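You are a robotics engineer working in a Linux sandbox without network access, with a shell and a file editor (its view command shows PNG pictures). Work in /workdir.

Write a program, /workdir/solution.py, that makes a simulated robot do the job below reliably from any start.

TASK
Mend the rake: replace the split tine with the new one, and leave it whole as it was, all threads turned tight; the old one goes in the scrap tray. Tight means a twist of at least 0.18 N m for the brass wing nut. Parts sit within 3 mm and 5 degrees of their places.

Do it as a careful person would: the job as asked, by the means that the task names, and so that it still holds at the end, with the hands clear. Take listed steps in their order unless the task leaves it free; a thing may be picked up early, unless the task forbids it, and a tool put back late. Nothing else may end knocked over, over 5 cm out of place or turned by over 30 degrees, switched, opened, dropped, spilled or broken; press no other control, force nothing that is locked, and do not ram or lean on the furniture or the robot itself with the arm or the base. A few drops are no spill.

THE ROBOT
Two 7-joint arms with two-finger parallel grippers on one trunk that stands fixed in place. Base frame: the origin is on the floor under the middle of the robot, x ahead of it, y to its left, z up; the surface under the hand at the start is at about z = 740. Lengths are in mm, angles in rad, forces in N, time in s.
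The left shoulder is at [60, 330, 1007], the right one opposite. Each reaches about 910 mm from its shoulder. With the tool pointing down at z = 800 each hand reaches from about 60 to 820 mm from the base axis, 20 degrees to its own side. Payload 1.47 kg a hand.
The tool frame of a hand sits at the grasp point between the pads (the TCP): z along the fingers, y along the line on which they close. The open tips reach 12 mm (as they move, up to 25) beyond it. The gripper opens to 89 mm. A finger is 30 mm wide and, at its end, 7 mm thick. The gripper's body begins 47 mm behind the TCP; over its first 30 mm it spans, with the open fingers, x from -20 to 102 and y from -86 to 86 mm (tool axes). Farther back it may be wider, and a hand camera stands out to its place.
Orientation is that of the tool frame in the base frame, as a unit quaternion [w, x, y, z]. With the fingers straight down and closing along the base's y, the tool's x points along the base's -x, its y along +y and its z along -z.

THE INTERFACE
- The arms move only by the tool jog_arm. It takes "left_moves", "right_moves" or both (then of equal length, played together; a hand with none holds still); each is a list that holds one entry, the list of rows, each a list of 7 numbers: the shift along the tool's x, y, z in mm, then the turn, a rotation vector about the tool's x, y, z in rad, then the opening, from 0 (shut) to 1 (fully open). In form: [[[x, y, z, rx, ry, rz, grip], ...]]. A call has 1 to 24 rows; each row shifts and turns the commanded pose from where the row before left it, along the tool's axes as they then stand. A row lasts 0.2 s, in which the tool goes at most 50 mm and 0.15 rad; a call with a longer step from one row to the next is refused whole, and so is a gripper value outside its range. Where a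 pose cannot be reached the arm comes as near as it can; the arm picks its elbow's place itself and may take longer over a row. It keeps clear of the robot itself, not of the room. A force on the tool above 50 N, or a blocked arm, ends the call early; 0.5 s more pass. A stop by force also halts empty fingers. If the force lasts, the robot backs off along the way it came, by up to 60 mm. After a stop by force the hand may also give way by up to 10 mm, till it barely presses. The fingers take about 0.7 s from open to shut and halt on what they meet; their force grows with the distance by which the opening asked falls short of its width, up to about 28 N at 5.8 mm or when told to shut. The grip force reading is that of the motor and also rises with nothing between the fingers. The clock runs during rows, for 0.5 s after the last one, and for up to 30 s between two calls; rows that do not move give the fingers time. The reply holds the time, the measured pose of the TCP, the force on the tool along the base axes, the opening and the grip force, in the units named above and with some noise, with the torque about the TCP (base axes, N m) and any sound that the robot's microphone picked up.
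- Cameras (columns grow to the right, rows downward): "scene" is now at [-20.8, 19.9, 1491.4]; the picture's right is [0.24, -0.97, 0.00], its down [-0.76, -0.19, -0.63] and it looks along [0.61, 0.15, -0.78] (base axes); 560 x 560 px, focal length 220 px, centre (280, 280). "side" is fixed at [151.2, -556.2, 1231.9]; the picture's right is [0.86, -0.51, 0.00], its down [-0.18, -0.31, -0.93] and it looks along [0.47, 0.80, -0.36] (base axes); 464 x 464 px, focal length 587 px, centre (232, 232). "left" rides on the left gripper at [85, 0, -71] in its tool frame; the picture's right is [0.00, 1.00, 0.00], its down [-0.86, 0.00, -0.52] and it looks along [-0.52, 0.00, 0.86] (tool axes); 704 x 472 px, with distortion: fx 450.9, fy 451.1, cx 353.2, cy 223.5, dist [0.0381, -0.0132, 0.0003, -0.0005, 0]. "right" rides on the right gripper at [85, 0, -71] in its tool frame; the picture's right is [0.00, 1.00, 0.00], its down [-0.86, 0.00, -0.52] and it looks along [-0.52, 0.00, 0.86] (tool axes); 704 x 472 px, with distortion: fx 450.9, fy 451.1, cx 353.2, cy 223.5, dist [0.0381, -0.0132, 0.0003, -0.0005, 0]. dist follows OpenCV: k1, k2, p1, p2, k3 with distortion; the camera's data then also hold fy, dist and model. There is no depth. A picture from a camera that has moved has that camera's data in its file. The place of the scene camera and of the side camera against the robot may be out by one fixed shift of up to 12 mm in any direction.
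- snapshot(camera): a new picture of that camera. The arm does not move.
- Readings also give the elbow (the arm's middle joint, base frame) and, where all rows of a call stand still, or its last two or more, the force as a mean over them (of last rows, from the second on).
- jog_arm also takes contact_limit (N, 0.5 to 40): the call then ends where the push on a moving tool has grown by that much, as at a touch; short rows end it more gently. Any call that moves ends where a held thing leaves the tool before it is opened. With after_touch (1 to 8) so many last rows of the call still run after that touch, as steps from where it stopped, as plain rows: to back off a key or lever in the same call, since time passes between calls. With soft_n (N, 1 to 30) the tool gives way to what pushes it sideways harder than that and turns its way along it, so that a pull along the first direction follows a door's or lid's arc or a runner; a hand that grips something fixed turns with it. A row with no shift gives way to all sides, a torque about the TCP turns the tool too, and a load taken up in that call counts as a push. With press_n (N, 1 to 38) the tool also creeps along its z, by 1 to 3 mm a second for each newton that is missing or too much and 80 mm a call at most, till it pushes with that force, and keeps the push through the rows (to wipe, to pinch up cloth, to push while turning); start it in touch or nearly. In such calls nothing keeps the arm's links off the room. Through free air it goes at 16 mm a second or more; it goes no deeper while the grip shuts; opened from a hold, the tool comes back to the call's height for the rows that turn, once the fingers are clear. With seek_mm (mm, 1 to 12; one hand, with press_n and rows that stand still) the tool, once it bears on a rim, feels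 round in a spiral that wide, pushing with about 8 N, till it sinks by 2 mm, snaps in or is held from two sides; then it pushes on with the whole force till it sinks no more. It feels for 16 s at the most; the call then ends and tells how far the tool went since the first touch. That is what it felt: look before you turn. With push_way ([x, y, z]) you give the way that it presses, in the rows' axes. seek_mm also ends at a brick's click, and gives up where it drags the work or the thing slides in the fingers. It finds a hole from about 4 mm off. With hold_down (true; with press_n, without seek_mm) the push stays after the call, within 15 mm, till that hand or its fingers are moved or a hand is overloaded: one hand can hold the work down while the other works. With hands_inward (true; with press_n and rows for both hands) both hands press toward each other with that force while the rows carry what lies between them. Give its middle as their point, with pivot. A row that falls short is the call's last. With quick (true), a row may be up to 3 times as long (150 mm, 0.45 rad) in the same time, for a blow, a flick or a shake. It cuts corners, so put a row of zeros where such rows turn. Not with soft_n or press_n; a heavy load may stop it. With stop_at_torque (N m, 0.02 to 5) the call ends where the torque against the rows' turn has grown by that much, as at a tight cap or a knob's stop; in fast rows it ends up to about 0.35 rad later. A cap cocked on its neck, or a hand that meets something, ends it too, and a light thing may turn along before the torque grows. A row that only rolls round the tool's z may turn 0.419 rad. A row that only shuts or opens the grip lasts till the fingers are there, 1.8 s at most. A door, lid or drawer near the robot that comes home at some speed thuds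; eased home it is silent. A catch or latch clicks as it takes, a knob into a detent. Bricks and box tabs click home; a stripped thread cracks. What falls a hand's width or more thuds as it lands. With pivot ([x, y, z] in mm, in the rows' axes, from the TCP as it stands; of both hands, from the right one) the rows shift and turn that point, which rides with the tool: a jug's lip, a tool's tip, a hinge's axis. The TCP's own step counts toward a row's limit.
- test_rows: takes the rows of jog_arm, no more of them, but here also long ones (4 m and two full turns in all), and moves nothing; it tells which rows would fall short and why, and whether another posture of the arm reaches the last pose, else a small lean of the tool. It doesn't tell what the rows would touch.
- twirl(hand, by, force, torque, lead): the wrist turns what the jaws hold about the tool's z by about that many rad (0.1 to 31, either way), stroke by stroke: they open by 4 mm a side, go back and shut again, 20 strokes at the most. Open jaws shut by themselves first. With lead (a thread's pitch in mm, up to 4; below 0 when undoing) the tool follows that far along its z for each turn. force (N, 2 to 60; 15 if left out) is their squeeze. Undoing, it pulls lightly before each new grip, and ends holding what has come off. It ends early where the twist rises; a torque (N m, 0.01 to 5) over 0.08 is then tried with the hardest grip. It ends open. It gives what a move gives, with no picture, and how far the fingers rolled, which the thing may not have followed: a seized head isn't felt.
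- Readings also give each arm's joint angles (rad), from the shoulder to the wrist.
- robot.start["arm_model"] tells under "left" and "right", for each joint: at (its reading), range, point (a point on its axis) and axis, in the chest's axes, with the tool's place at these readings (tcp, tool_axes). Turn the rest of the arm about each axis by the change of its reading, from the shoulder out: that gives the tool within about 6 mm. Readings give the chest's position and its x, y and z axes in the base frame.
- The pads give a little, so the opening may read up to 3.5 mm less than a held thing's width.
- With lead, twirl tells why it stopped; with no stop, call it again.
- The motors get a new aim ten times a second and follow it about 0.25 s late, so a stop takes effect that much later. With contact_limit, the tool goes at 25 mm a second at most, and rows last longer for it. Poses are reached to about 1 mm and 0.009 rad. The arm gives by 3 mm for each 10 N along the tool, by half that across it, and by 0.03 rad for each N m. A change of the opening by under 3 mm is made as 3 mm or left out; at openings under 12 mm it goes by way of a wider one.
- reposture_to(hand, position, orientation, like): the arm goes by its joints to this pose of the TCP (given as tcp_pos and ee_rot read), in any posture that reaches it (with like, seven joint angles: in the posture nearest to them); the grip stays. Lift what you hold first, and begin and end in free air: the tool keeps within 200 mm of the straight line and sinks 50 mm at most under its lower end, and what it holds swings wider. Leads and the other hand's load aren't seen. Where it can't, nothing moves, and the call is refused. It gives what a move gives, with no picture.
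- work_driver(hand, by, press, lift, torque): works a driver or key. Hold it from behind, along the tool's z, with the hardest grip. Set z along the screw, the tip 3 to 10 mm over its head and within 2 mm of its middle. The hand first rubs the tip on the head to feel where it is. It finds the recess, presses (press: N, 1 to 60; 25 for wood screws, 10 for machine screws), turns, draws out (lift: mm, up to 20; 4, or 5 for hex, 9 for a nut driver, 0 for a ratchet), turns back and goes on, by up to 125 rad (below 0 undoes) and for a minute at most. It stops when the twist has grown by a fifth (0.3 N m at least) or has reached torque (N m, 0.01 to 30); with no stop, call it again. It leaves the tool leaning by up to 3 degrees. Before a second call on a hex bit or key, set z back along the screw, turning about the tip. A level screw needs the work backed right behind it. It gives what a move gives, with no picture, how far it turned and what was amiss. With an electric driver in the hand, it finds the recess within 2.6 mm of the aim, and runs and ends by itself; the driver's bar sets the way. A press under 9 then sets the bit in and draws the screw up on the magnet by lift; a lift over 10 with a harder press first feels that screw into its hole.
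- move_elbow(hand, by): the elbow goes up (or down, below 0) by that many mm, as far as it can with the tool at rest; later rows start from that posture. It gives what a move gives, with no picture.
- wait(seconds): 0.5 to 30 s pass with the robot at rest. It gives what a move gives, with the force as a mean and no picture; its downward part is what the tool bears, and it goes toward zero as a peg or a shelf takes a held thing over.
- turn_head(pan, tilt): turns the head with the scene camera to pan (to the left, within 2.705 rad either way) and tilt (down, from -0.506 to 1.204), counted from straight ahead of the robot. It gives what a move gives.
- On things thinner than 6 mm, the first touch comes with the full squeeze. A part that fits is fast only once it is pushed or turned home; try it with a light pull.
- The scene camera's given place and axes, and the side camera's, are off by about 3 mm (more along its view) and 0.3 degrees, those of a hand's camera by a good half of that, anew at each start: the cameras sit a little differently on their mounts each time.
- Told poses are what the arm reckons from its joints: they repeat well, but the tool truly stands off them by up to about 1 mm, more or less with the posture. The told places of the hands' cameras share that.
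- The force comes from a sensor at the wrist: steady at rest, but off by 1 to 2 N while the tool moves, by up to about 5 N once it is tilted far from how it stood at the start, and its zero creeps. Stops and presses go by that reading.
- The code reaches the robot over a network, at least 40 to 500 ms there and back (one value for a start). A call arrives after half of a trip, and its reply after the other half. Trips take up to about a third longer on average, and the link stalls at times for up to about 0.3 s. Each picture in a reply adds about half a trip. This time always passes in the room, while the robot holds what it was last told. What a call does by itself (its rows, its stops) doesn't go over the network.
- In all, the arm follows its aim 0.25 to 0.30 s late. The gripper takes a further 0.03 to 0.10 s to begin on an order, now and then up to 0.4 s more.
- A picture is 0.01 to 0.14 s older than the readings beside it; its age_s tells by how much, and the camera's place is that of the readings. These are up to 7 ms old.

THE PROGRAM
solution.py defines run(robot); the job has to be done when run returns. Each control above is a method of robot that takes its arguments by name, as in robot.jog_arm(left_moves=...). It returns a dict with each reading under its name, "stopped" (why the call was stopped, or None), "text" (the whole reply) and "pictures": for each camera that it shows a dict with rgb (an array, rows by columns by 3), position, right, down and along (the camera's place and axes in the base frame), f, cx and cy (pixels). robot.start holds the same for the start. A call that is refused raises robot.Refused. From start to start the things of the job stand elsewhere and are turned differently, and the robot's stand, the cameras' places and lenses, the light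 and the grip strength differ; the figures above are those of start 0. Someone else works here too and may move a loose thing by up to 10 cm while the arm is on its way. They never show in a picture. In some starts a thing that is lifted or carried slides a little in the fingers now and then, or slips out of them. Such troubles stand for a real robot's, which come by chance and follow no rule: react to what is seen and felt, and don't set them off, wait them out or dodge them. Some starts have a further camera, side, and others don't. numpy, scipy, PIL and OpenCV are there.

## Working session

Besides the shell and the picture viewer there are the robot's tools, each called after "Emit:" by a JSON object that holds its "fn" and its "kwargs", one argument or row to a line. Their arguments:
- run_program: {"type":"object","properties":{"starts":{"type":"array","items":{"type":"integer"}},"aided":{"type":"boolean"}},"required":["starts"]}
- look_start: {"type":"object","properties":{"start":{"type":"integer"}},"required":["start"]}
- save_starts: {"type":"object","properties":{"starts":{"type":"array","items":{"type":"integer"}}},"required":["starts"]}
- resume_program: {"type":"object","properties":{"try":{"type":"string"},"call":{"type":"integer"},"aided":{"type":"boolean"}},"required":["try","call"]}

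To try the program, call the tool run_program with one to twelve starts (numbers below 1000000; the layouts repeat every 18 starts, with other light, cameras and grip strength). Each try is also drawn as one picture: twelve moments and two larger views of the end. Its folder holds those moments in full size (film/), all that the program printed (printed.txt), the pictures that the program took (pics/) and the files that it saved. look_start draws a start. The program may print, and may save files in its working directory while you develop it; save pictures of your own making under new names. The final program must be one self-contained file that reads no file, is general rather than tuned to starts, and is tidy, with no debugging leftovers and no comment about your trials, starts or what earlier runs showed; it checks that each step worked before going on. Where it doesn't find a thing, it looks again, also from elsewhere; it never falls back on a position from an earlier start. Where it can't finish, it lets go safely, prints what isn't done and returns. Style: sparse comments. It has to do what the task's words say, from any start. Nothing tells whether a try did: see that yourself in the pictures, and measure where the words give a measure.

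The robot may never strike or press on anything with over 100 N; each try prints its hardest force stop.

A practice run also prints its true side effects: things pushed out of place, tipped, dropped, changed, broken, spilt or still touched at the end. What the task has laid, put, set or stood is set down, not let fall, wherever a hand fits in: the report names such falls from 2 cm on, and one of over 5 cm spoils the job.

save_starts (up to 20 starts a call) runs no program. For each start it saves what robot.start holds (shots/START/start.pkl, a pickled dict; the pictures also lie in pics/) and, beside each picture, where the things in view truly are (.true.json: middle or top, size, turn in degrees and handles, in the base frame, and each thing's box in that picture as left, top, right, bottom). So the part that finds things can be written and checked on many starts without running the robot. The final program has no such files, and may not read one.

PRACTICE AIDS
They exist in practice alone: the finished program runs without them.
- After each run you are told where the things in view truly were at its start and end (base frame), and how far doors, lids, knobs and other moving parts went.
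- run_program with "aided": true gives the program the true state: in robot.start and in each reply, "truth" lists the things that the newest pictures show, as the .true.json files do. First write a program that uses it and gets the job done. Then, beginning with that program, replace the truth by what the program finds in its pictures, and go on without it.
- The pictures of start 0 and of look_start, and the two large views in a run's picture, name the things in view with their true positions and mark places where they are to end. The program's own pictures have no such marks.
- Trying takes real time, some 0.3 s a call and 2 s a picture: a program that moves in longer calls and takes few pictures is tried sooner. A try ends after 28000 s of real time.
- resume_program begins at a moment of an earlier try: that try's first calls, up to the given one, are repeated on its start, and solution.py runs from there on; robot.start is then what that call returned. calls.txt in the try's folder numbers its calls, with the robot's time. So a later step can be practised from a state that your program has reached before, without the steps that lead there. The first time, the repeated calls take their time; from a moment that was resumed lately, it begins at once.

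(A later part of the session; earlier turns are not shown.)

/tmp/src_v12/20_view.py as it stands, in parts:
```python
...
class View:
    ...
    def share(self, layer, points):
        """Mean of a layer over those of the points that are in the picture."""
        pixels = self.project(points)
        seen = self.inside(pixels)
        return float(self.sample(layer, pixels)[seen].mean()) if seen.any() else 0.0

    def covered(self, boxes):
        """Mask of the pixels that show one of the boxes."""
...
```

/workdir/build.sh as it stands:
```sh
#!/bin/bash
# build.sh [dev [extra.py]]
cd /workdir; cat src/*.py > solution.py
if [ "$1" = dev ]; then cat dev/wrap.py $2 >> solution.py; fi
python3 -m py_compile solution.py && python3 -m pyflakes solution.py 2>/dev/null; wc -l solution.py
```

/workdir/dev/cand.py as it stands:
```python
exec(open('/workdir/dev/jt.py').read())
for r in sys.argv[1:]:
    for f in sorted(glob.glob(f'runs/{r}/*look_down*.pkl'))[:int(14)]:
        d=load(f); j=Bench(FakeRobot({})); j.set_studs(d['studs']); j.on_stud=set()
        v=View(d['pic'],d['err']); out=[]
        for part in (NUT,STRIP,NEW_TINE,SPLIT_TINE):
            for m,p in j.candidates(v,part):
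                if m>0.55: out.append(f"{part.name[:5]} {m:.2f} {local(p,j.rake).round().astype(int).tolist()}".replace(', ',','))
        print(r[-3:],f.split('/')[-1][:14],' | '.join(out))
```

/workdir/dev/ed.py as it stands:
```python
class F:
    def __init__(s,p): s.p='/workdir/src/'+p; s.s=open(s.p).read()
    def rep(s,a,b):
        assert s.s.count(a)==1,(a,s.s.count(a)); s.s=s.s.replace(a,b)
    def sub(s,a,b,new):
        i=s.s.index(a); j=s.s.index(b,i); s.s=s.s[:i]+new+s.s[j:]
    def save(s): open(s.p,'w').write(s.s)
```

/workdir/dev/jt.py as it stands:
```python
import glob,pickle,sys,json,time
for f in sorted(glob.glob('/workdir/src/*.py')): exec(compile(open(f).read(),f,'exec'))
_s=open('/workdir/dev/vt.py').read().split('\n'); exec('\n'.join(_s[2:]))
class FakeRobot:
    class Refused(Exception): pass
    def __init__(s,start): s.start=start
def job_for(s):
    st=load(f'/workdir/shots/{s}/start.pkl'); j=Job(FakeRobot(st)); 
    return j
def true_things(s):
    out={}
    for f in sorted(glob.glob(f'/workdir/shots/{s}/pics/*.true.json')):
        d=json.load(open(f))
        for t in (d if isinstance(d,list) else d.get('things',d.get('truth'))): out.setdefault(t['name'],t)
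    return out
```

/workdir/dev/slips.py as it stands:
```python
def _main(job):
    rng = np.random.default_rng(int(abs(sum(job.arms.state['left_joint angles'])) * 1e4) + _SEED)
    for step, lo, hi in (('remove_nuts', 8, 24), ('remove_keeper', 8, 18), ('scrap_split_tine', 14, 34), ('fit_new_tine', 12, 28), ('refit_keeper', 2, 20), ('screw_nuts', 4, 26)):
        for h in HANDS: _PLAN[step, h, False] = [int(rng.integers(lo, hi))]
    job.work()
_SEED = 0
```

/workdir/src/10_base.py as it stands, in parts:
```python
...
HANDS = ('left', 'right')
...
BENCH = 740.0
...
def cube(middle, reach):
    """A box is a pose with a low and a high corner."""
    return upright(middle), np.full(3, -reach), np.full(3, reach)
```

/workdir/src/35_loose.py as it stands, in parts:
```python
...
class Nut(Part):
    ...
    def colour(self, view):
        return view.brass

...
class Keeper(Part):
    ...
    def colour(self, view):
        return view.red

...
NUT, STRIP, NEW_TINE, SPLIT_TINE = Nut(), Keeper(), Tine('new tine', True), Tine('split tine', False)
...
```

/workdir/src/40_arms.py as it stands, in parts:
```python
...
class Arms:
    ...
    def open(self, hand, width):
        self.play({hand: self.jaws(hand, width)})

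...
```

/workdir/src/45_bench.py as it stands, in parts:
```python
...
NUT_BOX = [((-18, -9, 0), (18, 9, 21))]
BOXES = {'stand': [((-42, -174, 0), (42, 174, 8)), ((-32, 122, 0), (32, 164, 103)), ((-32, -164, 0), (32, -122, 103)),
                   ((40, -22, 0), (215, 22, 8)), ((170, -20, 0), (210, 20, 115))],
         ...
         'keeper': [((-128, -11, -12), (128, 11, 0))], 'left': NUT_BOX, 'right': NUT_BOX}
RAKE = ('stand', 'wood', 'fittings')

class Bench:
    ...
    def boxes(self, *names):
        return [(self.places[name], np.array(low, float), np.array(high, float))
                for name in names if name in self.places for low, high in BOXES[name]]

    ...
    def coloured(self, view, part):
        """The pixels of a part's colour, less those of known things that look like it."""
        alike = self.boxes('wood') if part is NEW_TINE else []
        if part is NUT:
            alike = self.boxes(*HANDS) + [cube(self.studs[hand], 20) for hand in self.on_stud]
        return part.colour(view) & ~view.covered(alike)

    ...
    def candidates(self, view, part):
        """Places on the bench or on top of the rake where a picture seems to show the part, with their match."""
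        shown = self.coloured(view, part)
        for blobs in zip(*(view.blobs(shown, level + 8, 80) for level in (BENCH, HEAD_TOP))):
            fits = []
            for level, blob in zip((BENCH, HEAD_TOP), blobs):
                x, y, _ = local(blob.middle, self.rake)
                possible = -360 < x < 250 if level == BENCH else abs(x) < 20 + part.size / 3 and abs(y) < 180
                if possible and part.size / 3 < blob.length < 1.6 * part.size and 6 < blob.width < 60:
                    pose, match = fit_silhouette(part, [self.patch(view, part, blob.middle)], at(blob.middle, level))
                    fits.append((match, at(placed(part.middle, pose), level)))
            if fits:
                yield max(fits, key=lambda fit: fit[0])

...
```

```bash
cd /workdir && python3 - <<'EOF'
exec(open('dev/ed.py').read())
f=F('45_bench.py')
f.sub("        alike = self.boxes('wood') if part is NEW_TINE else []","        return part.colour(view) & ~view.covered(alike)",
"""        alike = {NUT: self.boxes(*HANDS) + [cube(self.studs[hand], 20) for hand in self.on_stud], STRIP: [],
                 NEW_TINE: self.boxes('wood'), SPLIT_TINE: self.boxes('tray', 'holder')}[part]
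""")
f.rep("        shown = self.coloured(view, part)\n        for blobs","        shown, wood = self.coloured(view, part), view.covered(self.boxes('wood'))\n        for blobs")
f.rep("""                possible = -360 < x < 250 if level == BENCH else abs(x) < 20 + part.size / 3 and abs(y) < 180
""","""                if level == BENCH:
                    possible = -360 < x < 250 and view.share(wood, blob.points) < 0.5
                else:
                    possible = abs(x) < 20 + part.size / 3 and abs(y) < 180
""")
f.save()
EOF
sed -i 's/j.on_stud=set()/j.on_stud=set(); j.places["holder"]=upright(j.on_rake(-250,BENCH),j.yaw)/; s/v=View(d\[.pic.\],d\[.err.\]); out=\[\]/v=View(d["pic"],d["err"]); out=[]; t=spot_tray(v,v.covered(j.boxes(*RAKE)))\n        if t: j.places["tray"]=upright(*t)/' dev/cand.py; time python3 dev/cand.py 012_start334 012_start305 012_start340| sed 's/keepe[^|]*//'
```

```text
334 059_| split 0.67 [36,220,0] | split 0.77 [-35,216,0]
334 076_search-loo nut 0.81 [-149,213,0] | 
334 085_lay_in_tra nut 0.84 [-149,214,0] | 
334 091_lay_in_tra nut 0.85 [-150,214,0] | | split 0.64 [25,287,0]
334 093_search-loo nut 0.87 [-149,-215,0] | new t 0.56 [0,-234,0]
334 110_search-loo nut 0.63 [-10,-53,122] | nut 0.84 [-148,215,0] | 
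334 134_| split 0.63 [-19,62,122]
334 136_search-loo nut 0.76 [-151,213,0] | | split 0.63 [21,270,0]
334 150_search-loo nut 0.83 [-148,-215,0] | 
334 156_search-loo nut 0.83 [-131,-289,0] | 
305 058_| split 0.66 [-35,216,0] | split 0.71 [21,58,122] | split 0.79 [-34,215,0]
305 075_search-loo nut 0.81 [-149,217,0] | 
305 084_lay_in_tra nut 0.92 [-148,216,0]
305 090_lay_in_tra nut 0.87 [-150,217,0] | new t 0.70 [172,728,0] | split 0.61 [71,297,0]
305 092_search-loo nut 0.84 [-150,-213,0] | new t 0.59 [1,-235,0]
305 109_search-loo nut 0.76 [-146,216,0] | 
305 130_| split 0.67 [-19,51,122] | split 0.70 [21,61,122]
305 132_search-loo nut 0.77 [-149,214,0] | 
305 146_search-loo nut 0.77 [-150,-213,0] | 
340 058_| split 0.82 [-39,-221,0]
340 074_search-loo nut 0.80 [-190,215,0] | 
340 083_lay_in_tra nut 0.86 [-246,747,0]
340 089_lay_in_tra split 0.66 [-72,293,0]
340 091_search-loo nut 0.84 [-152,-214,0] | new t 0.57 [-1,-236,0]
340 110_search-loo nut 0.75 [-152,-213,0] | | split 0.59 [35,-215,0]
340 135_| split 0.64 [-37,-263,0] | split 0.77 [34,-296,0]
340 137_search-loo nut 0.61 [-189,213,0] | | split 0.63 [-75,277,0]
340 150_search-loo nut 0.78 [-150,-214,0] | 
real	0m20.020s
user	0m20.182s
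sys	0m0.190s
```

```bash
cd /workdir && python3 - <<'EOF'
exec(open('dev/ed.py').read())
f=F('45_bench.py')
f.sub("BOXES = {'stand'","         'wood'","""BOXES = {'plates': [((-42, -174, 0), (42, 174, 8)), ((40, -22, 0), (215, 22, 8))],
         'posts': [((-32, 122, 0), (32, 164, 103)), ((-32, -164, 0), (32, -122, 103)), ((170, -20, 0), (210, 20, 115))],
""")
f.rep("RAKE = ('stand', 'wood', 'fittings')","RAKE = ('plates', 'posts', 'wood', 'fittings')")
f.rep("self.boxes('tray', 'holder')}","self.boxes('tray', 'holder', 'posts')}")
f.rep("possible = -360 < x < 250 and view","possible = -360 < x < 250 and abs(y) < 520 and view")
f.save()
EOF
grep -n "'stand'" src/*.py; python3 dev/cand.py 012_start334 012_start340| sed 's/keepe[^|]*//' | grep split; ./build.sh dev dev/slips.py
```

```text
334 091_lay_in_tra nut 0.85 [-150,214,0] | | split 0.64 [25,287,0]
334 136_search-loo nut 0.76 [-151,213,0] | | split 0.63 [21,270,0]
340 089_lay_in_tra split 0.66 [-72,293,0]
340 137_search-loo nut 0.61 [-189,213,0] | | split 0.63 [-75,277,0]
1754 solution.py
```

Emit:
{"fn": "run_program", "kwargs": {
  "starts": [400,403,407,410],
  "aided": true
}}

```text
start 400: the program ran to its end; ended at 483 s after 230 calls; force stops 0; side effects: none; picture: runs/013_start400/film.png
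truly, at the start (base frame, mm): tine middle [570.0, 164.0, 812.0], turned -90.0 degrees; tine middle [570.0, 136.0, 812.0], turned -90.0 degrees; tine middle [570.0, 108.0, 812.0], turned -90.0 degrees; tine middle [570.0, 80.0, 812.0], turned -90.0 degrees; tine middle [570.0, -170.0, 798.0], turned -90.0 degrees; tine middle [570.0, 24.0, 812.0], turned -90.0 degrees; tine middle [570.0, -4.0, 812.0], turned -90.0 degrees; keeper strip middle [570.0, 80.0, 868.0], turned -90.0 degrees; brass wing nut middle [570.0, 192.0, 884.0], turned -90.0 degrees; brass wing nut middle [570.0, -32.0, 884.0], turned -90.0 degrees; split tine middle [570.0, 52.0, 812.0], turned -90.0 degrees; rake scrap top [561.0, 414.0, 744.0], turned -78.0 degrees
truly, at the end (base frame, mm): tine middle [570.0, 164.0, 812.0], turned -79.0 degrees; tine middle [571.0, 136.0, 812.0], turned -102.0 degrees; tine middle [570.0, 108.0, 812.0], turned -80.0 degrees; tine middle [570.0, 81.0, 812.0], turned -80.0 degrees; tine middle [570.0, -170.0, 798.0], turned -90.0 degrees; tine middle [570.0, 24.0, 812.0], turned -79.0 degrees; tine middle [570.0, -4.0, 812.0], turned -80.0 degrees; keeper strip middle [421.0, -27.0, 746.0], turned -90.0 degrees; brass wing nut middle [411.0, 304.0, 750.0], turned 71.0 degrees; brass wing nut middle [420.0, -165.0, 755.0], turned 89.0 degrees; split tine middle [570.0, 52.0, 812.0], turned -81.0 degrees; rake scrap top [561.0, 414.0, 744.0], turned -78.0 degrees; scrap tray middle [561.0, 414.0, 752.0], turned -78.0 degrees; olive rake middle [684.0, 80.0, 853.0], turned -90.0 degrees
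Setback: a part slipped out of the left hand.
Setback: a part slipped out of the right hand.
Setback: a nut is not between the fingers.
Setback: the right hand missed its grip.
Setback: the right hand met something beside the nut.
Setback: a part slipped out of the right hand.
Setback: a part slipped out of the right hand.
Not done: take the nuts off; take the keeper off; find the split tine; put the split tine in the tray; fit the new tine; put the keeper back; screw the nuts tight.
time 482.5 calls 230

start 403: the program ran to its end; ended at 360 s after 168 calls; force stops 2, the hardest at 60 N; side effects: none; picture: runs/013_start403/film.png
truly, at the start (base frame, mm): tine middle [670.0, 64.0, 812.0], turned -90.0 degrees; tine middle [670.0, 36.0, 812.0], turned -90.0 degrees; tine middle [670.0, 8.0, 812.0], turned -90.0 degrees; tine middle [670.0, -20.0, 812.0], turned -90.0 degrees; tine middle [670.0, -270.0, 798.0], turned -90.0 degrees; tine middle [670.0, -76.0, 812.0], turned -90.0 degrees; tine middle [670.0, -104.0, 812.0], turned -90.0 degrees; keeper strip middle [670.0, -20.0, 868.0], turned -90.0 degrees; brass wing nut middle [670.0, 92.0, 884.0], turned -90.0 degrees; brass wing nut middle [670.0, -132.0, 884.0], turned -90.0 degrees; split tine middle [670.0, -48.0, 812.0], turned -90.0 degrees; rake scrap top [702.0, 307.0, 744.0], turned -117.0 degrees
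truly, at the end (base frame, mm): tine middle [671.0, 63.0, 812.0], turned -90.0 degrees; tine middle [671.0, 35.0, 812.0], turned -90.0 degrees; tine middle [671.0, 7.0, 812.0], turned -89.0 degrees; tine middle [671.0, -21.0, 812.0], turned -90.0 degrees; tine middle [670.0, -270.0, 798.0], turned -90.0 degrees; tine middle [671.0, -77.0, 812.0], turned -91.0 degrees; tine middle [671.0, -105.0, 812.0], turned -90.0 degrees; keeper strip middle [672.0, -21.0, 868.0], turned -90.0 degrees; brass wing nut middle [698.0, 356.0, 752.0], turned 128.0 degrees; brass wing nut middle [671.0, -133.0, 890.0], turned 69.0 degrees; split tine middle [671.0, -49.0, 812.0], turned -89.0 degrees; rake scrap top [702.0, 308.0, 744.0], turned -118.0 degrees; scrap tray middle [702.0, 308.0, 752.0], turned -118.0 degrees
Setback: a part slipped out of the left hand.
Setback: the left hand missed its grip.
Setback: a part slipped out of the left hand.
Setback: there is no room for a hand around the nut.
Setback: there is no room for a hand around the nut.
Setback: there is no room for a hand around the nut.
Setback: there is no room for a hand around the nut.
Not done: take the nuts off; take the keeper off; find the split tine; put the split tine in the tray; fit the new tine; put the keeper back; screw the nuts tight.
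time 360.1 calls 168

start 407: the program ran to its end; ended at 325 s after 152 calls; force stops 0; side effects: none; picture: runs/013_start407/film.png
truly, at the start (base frame, mm): tine middle [570.0, 114.0, 812.0], turned -90.0 degrees; tine middle [570.0, 86.0, 812.0], turned -90.0 degrees; tine middle [570.0, 58.0, 812.0], turned -90.0 degrees; tine middle [570.0, 30.0, 812.0], turned -90.0 degrees; tine middle [570.0, -220.0, 798.0], turned -90.0 degrees; tine middle [570.0, -26.0, 812.0], turned -90.0 degrees; tine middle [570.0, -54.0, 812.0], turned -90.0 degrees; keeper strip middle [570.0, 30.0, 868.0], turned -90.0 degrees; brass wing nut middle [570.0, 142.0, 884.0], turned -90.0 degrees; brass wing nut middle [570.0, -82.0, 884.0], turned -90.0 degrees; split tine middle [570.0, 2.0, 812.0], turned -90.0 degrees; rake scrap top [696.0, 358.0, 744.0], turned -129.0 degrees; olive rake middle [684.0, 30.0, 853.0], turned -90.0 degrees
truly, at the end (base frame, mm): tine middle [570.0, 113.0, 812.0], turned -85.0 degrees; tine middle [570.0, 85.0, 812.0], turned -86.0 degrees; tine middle [570.0, 57.0, 812.0], turned -101.0 degrees; tine middle [570.0, 29.0, 812.0], turned -88.0 degrees; tine middle [570.0, -220.0, 798.0], turned -90.0 degrees; tine middle [570.0, -26.0, 812.0], turned -100.0 degrees; tine middle [570.0, -55.0, 812.0], turned -95.0 degrees; keeper strip middle [571.0, 30.0, 868.0], turned -90.0 degrees; brass wing nut middle [571.0, 141.0, 890.0], turned -111.0 degrees; brass wing nut middle [612.0, -170.0, 748.0], turned 156.0 degrees; split tine middle [571.0, 1.0, 812.0], turned -93.0 degrees; rake scrap top [696.0, 358.0, 744.0], turned -129.0 degrees; scrap tray middle [696.0, 358.0, 752.0], turned -129.0 degrees;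 olive rake middle [684.0, 29.0, 853.0], turned -90.0 degrees
Setback: a part slipped out of the left hand.
Setback: the left hand missed its grip.
Setback: a part slipped out of the left hand.
Setback: a nut is not between the fingers.
Setback: there is no room for a hand around the nut.
Setback: there is no room for a hand around the nut.
Setback: there is no room for a hand around the nut.
Not done: take the nuts off; take the keeper off; find the split tine; put the split tine in the tray; fit the new tine; put the keeper back; screw the nuts tight.
time 325.1 calls 152

start 410: the program ran to its end; ended at 457 s after 228 calls; force stops 1, the hardest at 51 N; side effects: none; picture: runs/013_start410/film.png
truly, at the start (base frame, mm): tine middle [620.0, 14.0, 812.0], turned -90.0 degrees; tine middle [620.0, -14.0, 812.0], turned -90.0 degrees; tine middle [620.0, -42.0, 812.0], turned -90.0 degrees; tine middle [620.0, -70.0, 812.0], turned -90.0 degrees; tine middle [620.0, -320.0, 798.0], turned -90.0 degrees; tine middle [620.0, -126.0, 812.0], turned -90.0 degrees; tine middle [620.0, -154.0, 812.0], turned -90.0 degrees; keeper strip middle [620.0, -70.0, 868.0], turned -90.0 degrees; brass wing nut middle [620.0, 42.0, 884.0], turned -90.0 degrees; brass wing nut middle [620.0, -182.0, 884.0], turned -90.0 degrees; split tine middle [620.0, -98.0, 812.0], turned -90.0 degrees; rake scrap top [712.0, 137.0, 744.0], turned -65.0 degrees; olive rake middle [734.0, -70.0, 853.0], turned -90.0 degrees
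truly, at the end (base frame, mm): tine middle [621.0, 13.0, 812.0], turned -81.0 degrees; tine middle [620.0, -15.0, 812.0], turned -92.0 degrees; tine middle [621.0, -43.0, 812.0], turned -91.0 degrees; tine middle [621.0, -71.0, 812.0], turned -93.0 degrees; tine middle [620.0, -320.0, 798.0], turned -90.0 degrees; tine middle [621.0, -127.0, 812.0], turned -89.0 degrees; tine middle [621.0, -155.0, 812.0], turned -90.0 degrees; keeper strip middle [562.0, -65.0, 746.0], turned -90.0 degrees; brass wing nut middle [470.0, 145.0, 750.0], turned -110.0 degrees; brass wing nut middle [470.0, -302.0, 750.0], turned -89.0 degrees; split tine middle [621.0, -99.0, 812.0], turned -94.0 degrees; rake scrap top [712.0, 137.0, 744.0], turned -65.0 degrees; olive rake middle [735.0, -71.0, 853.0], turned -90.0 degrees
Setback: a part slipped out of the left hand.
While clearing the left hand: a move was cut short.
Setback: a part slipped out of the right hand.
Setback: a nut would not turn.
Setback: a nut is not between the fingers.
Setback: a part slipped out of the right hand.
Setback: there is no room for a hand around the keeper.
Setback: there is no room for a hand around the keeper.
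Setback: there is no room for a hand around the keeper.
Setback: there is no room for a hand around the keeper.
Setback: there is no room for a hand around the keeper.
Setback: there is no room for a hand around the keeper.
Not done: take the keeper off; find the split tine; put the split tine in the tray; fit the new tine; put the keeper back; screw the nuts tight.
time 456.8 calls 228
```

```bash
cd /workdir && awk '/STEP remove_nuts/{p=1} p' runs/013_start403/log.txt | grep -v "stroke\|sight_nuts" | sed -n 1,140p | dev/fl 170
```

```text
STEP remove_nuts after call 18 t 28.1 studs {left: [670.07 92.07 886.] right: [669.93 -132.03 886.]} err {left: [-1.08 -1.46 3.3] right: [0.64 0.44 2.88]}
 see_nut -> ([669.91 93.57 876.] 1.536)
 see_nut -> ([669.73 -130.7 876.] 1.571)
 >> left hand out of reach approached as far as the arm can: row 1
 see_nut -> ([670.12 90.57 876.] 1.571)
 see_nut -> ([669.85 -133.5 876.] 1.536)
 triangulate -> ([670.02 92.05 886.45] [0. 0. 0.])
 triangulate -> ([669.79 -132.11 886.5] [0. 0. 0.])
26 remove_nuts.straddle_nuts.travel t=40.6 l p=[670.2 91.8 925.4] y=89.9 F=[0.2 0.5 0.0] T=0.0 w=45.6 j=[0.2 0.7 -0.2]
26 remove_nuts.straddle_nuts.travel t=40.6 r p=[670.3 -132.6 925.8] y=88.1 F=[0.4 0.2 0.2] T=0.0 w=46.1 j=[0.6 0.7 0.3]
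27 remove_nuts.straddle_nuts t=42.3 l p=[669.9 92.7 901.2] y=89.8 F=[-0.2 0.3 0.4] T=0.01 w=45.6 j=[0.2 0.7 -0.2]
27 remove_nuts.straddle_nuts t=42.3 r p=[669.7 -131.5 900.4] y=88.1 F=[0.1 0.0 0.1] T=0.01 w=46.1 j=[0.6 0.7 0.3]
41 remove_nuts t=118.8 l p=[670.2 92.4 908.1] y=270.2 F=[0.3 1.0 0.1] T=0.01 w=46.1 j=[0.5 0.7 0.2]
41 remove_nuts t=118.8 r p=[669.6 -131.4 907.7] y=269.6 F=[0.2 0.1 -0.4] T=0.0 w=45.6 j=[0.2 0.6 -0.1]
42 remove_nuts.lift_off.weigh t=120.1 l p=[670.2 92.4 908.1] y=270.2 F=[0.2 1.0 0.0] T=0.0 w=46.1 j=[0.5 0.7 0.2]
43 lift_off._gripped.grip t=121.6 l p=[670.2 92.4 908.1] y=270.2 F=[0.3 0.8 0.0] T=0.0 w=15.5 j=[0.5 0.7 0.2]
 slip planned ('remove_nuts' 'left' False) 12
44 remove_nuts.lift_off.go t=123.1 l p=[670.0 92.5 912.2] y=270.2 F=[0.0 0.4 0.1] T=0.0 w=15.5 j=[0.5 0.7 0.2]
45 remove_nuts.lift_off.weigh t=124.3 l p=[669.9 92.5 912.0] y=270.2 F=[0.1 0.4 0.2] T=0.0 w=15.5 j=[0.5 0.7 0.2]
46 remove_nuts.lift_off.go t=126.0 l p=[670.0 92.3 919.5] y=270.2 F=[-0.3 0.2 -0.2] T=-0.01 w=15.5 j=[0.5 0.7 0.2]
 INJECTED slip left [669.3 91.9 919.7]
48 remove_nuts.lift_off.weigh t=129.0 l p=[669.3 91.9 919.7] y=268.7 F=[-2.0 0.8 0.1] T=-0.87 w=0.0 j=[0.5 0.7 0.2]
PRINT Setback: a part slipped out of the left hand.
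49 clear_hands.open t=130.4 l p=[670.1 92.3 919.8] y=270.2 F=[0.1 0.6 0.2] T=0.0 w=16.0 j=[0.5 0.7 0.2]
50 clear_hands.go t=131.7 l p=[669.8 92.8 936.5] y=270.2 F=[-0.2 0.4 0.1] T=0.0 w=16.0 j=[0.5 0.7 0.2]
51 clear_hands.go t=133.2 r p=[669.1 -132.0 936.1] y=269.6 F=[0.0 -0.2 -0.1] T=-0.01 w=45.6 j=[0.2 0.6 -0.1]
52 look_down.travel.travel t=138.8 l p=[669.7 92.7 936.3] y=270.2 F=[-0.3 0.5 0.3] T=0.0 w=46.1 j=[0.5 0.7 0.2]
52 look_down.travel.travel t=138.8 r p=[381.2 -340.1 1017.0] y=90.3 F=[-0.1 0.0 -0.1] T=0.0 w=45.6 j=[0.5 -0.6 -0.3]
53 check_nuts.look_down.travel t=140.9 l p=[669.7 66.6 935.7] y=269.8 F=[-0.1 0.8 0.5] T=0.0 w=46.1 j=[0.5 0.8 0.2]
54 snap left remove_nuts.check_nuts.look_down
 see_nut -> ([670.3 90.9 876.] 1.222)
55 look_down.travel.travel t=145.1 l p=[380.5 340.0 1017.3] y=269.8 F=[0.1 -0.1 0.2] T=0.0 w=46.1 j=[0.4 -0.6 -0.2]
55 look_down.travel.travel t=145.1 r p=[381.2 -340.1 1017.0] y=90.3 F=[0.1 -0.1 0.0] T=0.0 w=45.6 j=[0.5 -0.6 -0.3]
56 check_nuts.look_down.travel t=148.8 r p=[670.8 -107.9 935.4] y=89.7 F=[-0.3 0.1 -0.3] T=-0.01 w=45.6 j=[0.6 0.7 0.3]
57 snap right remove_nuts.check_nuts.look_down
 see_nut -> ([670.79 -129.15 876.] 1.571)
 see_nut -> ([669.97 90.12 876.] 1.222)
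 see_nut -> ([670.97 -134.38 876.] 1.606)
 see_nut -> ([670.05 96.42 876.] 1.222)
 see_nut -> ([671.25 -128.25 876.] 1.571)
 triangulate -> ([670.03 93.26 892.6] [0. 0. 0.])
 triangulate -> ([671.07 -131.36 892.64] [0. 0. 0.])
64 remove_nuts.straddle_nuts.travel t=160.3 l p=[670.1 93.9 932.4] y=70.0 F=[0.0 0.4 0.3] T=0.01 w=46.1 j=[0.2 0.7 -0.2]
64 remove_nuts.straddle_nuts.travel t=160.3 r p=[671.1 -131.6 932.1] y=90.2 F=[-0.2 0.1 0.1] T=-0.01 w=45.6 j=[0.6 0.7 0.3]
65 remove_nuts.straddle_nuts t=162.0 l p=[670.2 93.1 907.1] y=70.0 F=[0.4 0.2 0.1] T=0.0 w=46.1 j=[0.2 0.7 -0.2]
65 remove_nuts.straddle_nuts t=162.0 r p=[670.9 -131.0 907.3] y=89.6 F=[0.1 0.2 -0.2] T=-0.01 w=45.6 j=[0.6 0.7 0.3]
 >> stops so far: 1 the hardest at 58 N | stopped in row 8 (left hand): the force on the tool passed its limit at 58 N (the readings are from after the stop)
67 remove_nuts t=166.2 l p=[650.1 97.8 902.3] y=165.2 F=[0.0 0.5 0.2] T=0.0 w=46.1 j=[0.3 0.7 -0.0]
67 remove_nuts t=166.2 r p=[671.0 -132.1 907.1] y=183.0 F=[-0.2 0.2 0.2] T=-0.01 w=45.6 j=[0.4 0.7 0.1]
 >> stops so far: 1 the hardest at 58 N
68 remove_nuts.lift_off.weigh t=167.5 l p=[650.0 97.8 902.3] y=165.2 F=[0.1 0.5 0.2] T=0.0 w=46.1 j=[0.3 0.7 -0.0]
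 >> stops so far: 1 the hardest at 58 N
69 lift_off._gripped.grip t=169.2 l p=[649.6 98.5 902.7] y=165.3 F=[-2.2 1.5 0.4] T=0.01 w=0.0 j=[0.3 0.7 -0.0]
 >> stops so far: 1 the hardest at 58 N
70 _gripped.grip.open t=170.3 l p=[650.2 98.1 902.9] y=165.1 F=[0.1 -0.1 0.3] T=0.0 w=14.8 j=[0.3 0.7 -0.0]
 >> stops so far: 1 the hardest at 58 N
PRINT Setback: the left hand missed its grip.
71 clear_hands.go t=171.8 l p=[655.0 95.4 937.5] y=164.6 F=[0.0 -0.1 0.1] T=0.01 w=14.8 j=[0.3 0.7 -0.0]
 >> stops so far: 1 the hardest at 58 N
72 clear_hands.go t=173.3 r p=[671.2 -131.8 935.8] y=183.0 F=[-0.1 0.1 -0.4] T=-0.01 w=45.6 j=[0.4 0.6 0.1]
 >> stops so far: 1 the hardest at 58 N
73 check_nuts.look_down.travel t=176.8 l p=[669.4 67.4 936.6] y=270.0 F=[-0.2 0.4 0.3] T=0.0 w=46.1 j=[0.6 0.8 0.2]
 >> stops so far: 1 the hardest at 58 N
74 snap left remove_nuts.check_nuts.look_down
 see_nut -> ([671.02 88.72 876.] 1.187)
75 look_down.travel.travel t=180.9 l p=[380.3 339.6 1016.4] y=270.2 F=[0.3 0.5 0.2] T=0.0 w=46.1 j=[0.5 -0.6 -0.2]
75 look_down.travel.travel t=180.9 r p=[671.2 -132.0 935.7] y=183.0 F=[-0.2 -0.1 -0.1] T=-0.01 w=45.6 j=[0.4 0.6 0.1]
 >> stops so far: 1 the hardest at 58 N
76 check_nuts.look_down.travel t=184.0 r p=[670.5 -106.4 935.7] y=90.3 F=[0.0 0.0 -0.2] T=-0.01 w=45.6 j=[0.6 0.7 0.2]
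 >> stops so far: 1 the hardest at 58 N
77 snap right remove_nuts.check_nuts.look_down
 see_nut -> ([670.52 -131.19 876.] 0.070)
 >> stops so far: 1 the hardest at 58 N
 see_nut -> ([671.23 87.82 876.] 1.222)
 see_nut -> ([670.43 -136.51 876.] 0.070)
 >> stops so far: 1 the hardest at 58 N
 see_nut -> ([671.13 94.5 876.] 1.222)
 see_nut -> ([670.77 -130.35 876.] 0.070)
 triangulate -> ([671.14 91.28 892.88] [0. 0. 0.])
 triangulate -> ([670.63 -133.37 892.67] [0. 0. 0.])
84 remove_nuts.straddle_nuts.travel t=196.0 l p=[672.1 91.1 932.4] y=69.9 F=[-0.2 0.0 0.4] T=0.0 w=46.1 j=[0.2 0.7 -0.2]
84 remove_nuts.straddle_nuts.travel t=196.0 r p=[670.8 -133.6 932.8] y=184.0 F=[-0.7 0.1 0.0] T=-0.01 w=45.6 j=[0.4 0.6 0.0]
 >> stops so far: 1 the hardest at 58 N
85 remove_nuts.straddle_nuts t=197.7 l p=[670.9 91.5 907.9] y=69.9 F=[-0.1 0.5 0.3] T=0.0 w=46.1 j=[0.2 0.7 -0.2]
85 remove_nuts.straddle_nuts t=197.7 r p=[670.9 -133.4 907.0] y=184.0 F=[-0.2 0.1 -0.1] T=0.0 w=45.6 j=[0.4 0.6 0.0]
 >> stops so far: 1 the hardest at 58 N
 >> stops so far: 2 the hardest at 60 N | stopped in row 8 (left hand): the force on the tool passed its limit at 60 N (the readings are from after the stop)
 >> stops so far: 2 the hardest at 60 N
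88 remove_nuts t=207.5 l p=[654.9 92.9 905.1] y=164.4 F=[0.2 0.0 0.0] T=-0.01 w=46.1 j=[0.4 0.7 0.0]
88 remove_nuts t=207.5 r p=[671.8 -129.3 907.2] y=269.9 F=[-0.4 0.0 -0.1] T=-0.01 w=46.1 j=[0.2 0.7 -0.2]
 >> stops so far: 2 the hardest at 60 N
89 remove_nuts.lift_off.weigh t=208.8 l p=[655.0 92.9 905.1] y=164.2 F=[0.3 0.2 0.0] T=0.0 w=46.1 j=[0.4 0.7 0.0]
 >> stops so far: 2 the hardest at 60 N
90 lift_off._gripped.grip t=210.3 l p=[656.2 98.0 907.2] y=164.9 F=[-2.7 6.1 2.8] T=0.06 w=23.2 j=[0.4 0.7 0.0]
 >> stops so far: 2 the hardest at 60 N
91 remove_nuts.lift_off.go t=211.8 l p=[656.1 97.9 907.5] y=164.8 F=[-2.6 11.0 1.9] T=0.13 w=23.2 j=[0.4 0.7 0.0]
 >> stops so far: 2 the hardest at 60 N
92 remove_nuts.lift_off.weigh t=213.1 l p=[656.1 97.9 907.5] y=164.8 F=[-2.6 11.1 1.9] T=0.13 w=23.2 j=[0.4 0.7 0.0]
 >> stops so far: 2 the hardest at 60 N
93 remove_nuts.lift_off.go t=214.9 l p=[653.3 82.7 916.3] y=163.2 F=[0.0 0.1 -0.2] T=-0.01 w=22.8 j=[0.4 0.7 0.0]
 >> stops so far: 2 the hardest at 60 N
94 remove_nuts.lift_off.weigh t=216.2 l p=[653.3 82.8 916.4] y=163.2 F=[0.2 0.0 -0.2] T=-0.01 w=22.8 j=[0.4 0.7 0.0]
 >> stops so far: 2 the hardest at 60 N
95 remove_nuts.set_down.travel t=218.8 l p=[568.5 153.6 936.9] y=269.8 F=[-0.5 0.2 -0.3] T=0.0 w=0.0 j=[0.6 0.3 0.1]
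 >> heard: thud | stops so far: 2 the hardest at 60 N | stopped in row 10 (left hand): the held thing left the tool
PRINT Setback: a part slipped out of the left hand.
96 clear_hands.open t=220.3 l p=[568.5 153.1 936.9] y=269.8 F=[0.0 0.1 0.1] T=-0.01 w=16.0 j=[0.6 0.3 0.1]
 >> stops so far: 2 the hardest at 60 N
97 clear_hands.go t=221.6 l p=[568.5 153.1 936.9] y=269.8 F=[0.1 0.4 0.0] T=0.0 w=16.0 j=[0.6 0.3 0.1]
 >> stops so far: 2 the hardest at 60 N
98 clear_hands.go t=223.1 r p=[671.4 -129.4 936.3] y=269.9 F=[-0.1 -0.3 -0.1] T=-0.01 w=46.1 j=[0.2 0.6 -0.2]
 >> stops so far: 2 the hardest at 60 N
99 look_down.travel.travel t=228.9 l p=[568.7 154.0 936.5] y=269.9 F=[0.0 0.3 0.3] T=-0.01 w=46.1 j=[0.6 0.3 0.1]
99 look_down.travel.travel t=228.9 r p=[379.8 -339.1 1015.9] y=90.0 F=[0.1 0.0 -0.1] T=0.0 w=46.1 j=[0.4 -0.6 -0.2]
 >> stops so far: 2 the hardest at 60 N
100 check_nuts.look_down.travel t=231.4 l p=[671.1 65.9 936.5] y=269.8 F=[0.1 0.4 0.0] T=0.0 w=46.1 j=[0.6 0.8 0.2]
 >> stops so far: 2 the hardest at 60 N
101 snap left remove_nuts.check_nuts.look_down
 see_nut -> None
 see_nut -> None
102 search.look_down.travel t=235.2 l p=[519.8 229.6 980.0] y=269.8 F=[0.2 0.4 0.2] T=-0.01 w=88.8 j=[0.6 -0.0 -0.0]
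 >> stops so far: 2 the hardest at 60 N
103 snap left check_nuts.locate.search.look_down
 T brass wing nut [698.0 356.0 752.0] 128.0 90 [738.0 766.0]
104 search.look_down.travel t=239.3 l p=[520.4 160.6 979.6] y=89.8 F=[0.1 0.1 0.1] T=-0.01 w=88.8 j=[0.6 0.1 0.0]
 >> stops so far: 2 the hardest at 60 N
105 snap left check_nuts.locate.search.look_down
 T brass wing nut [698.0 356.0 752.0] 128.0 90 [738.0 766.0]
106 search.look_down.travel t=243.5 l p=[561.3 124.0 979.7] y=269.8 F=[-0.1 0.3 0.3] T=0.0 w=88.8 j=[0.8 0.3 0.1]
 >> stops so far: 2 the hardest at 60 N
107 snap left check_nuts.locate.search.look_down
 T brass wing nut [698.0 356.0 752.0] 128.0 90 [738.0 766.0]
108 search.look_down.travel t=247.6 l p=[560.8 54.1 980.7] y=89.7 F=[-0.1 0.2 -0.2] T=-0.01 w=88.8 j=[0.6 0.3 0.0]
 >> stops so far: 2 the hardest at 60 N
109 snap left check_nuts.locate.search.look_down
 T brass wing nut [698.0 356.0 752.0] 128.0 90 [738.0 766.0]
 fit_silhouette -> (<[705.02 358.04 748.29] z=[-0.95 0.313 0.0]> 0.668)
110 examine.look_down.travel t=251.4 l p=[732.8 346.0 979.5] y=90.2 F=[0.5 0.0 -0.2] T=-0.01 w=88.8 j=[0.0 0.8 0.1]
 >> stops so far: 2 the hardest at 60 N
111 snap left locate.search.examine.look_down
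```

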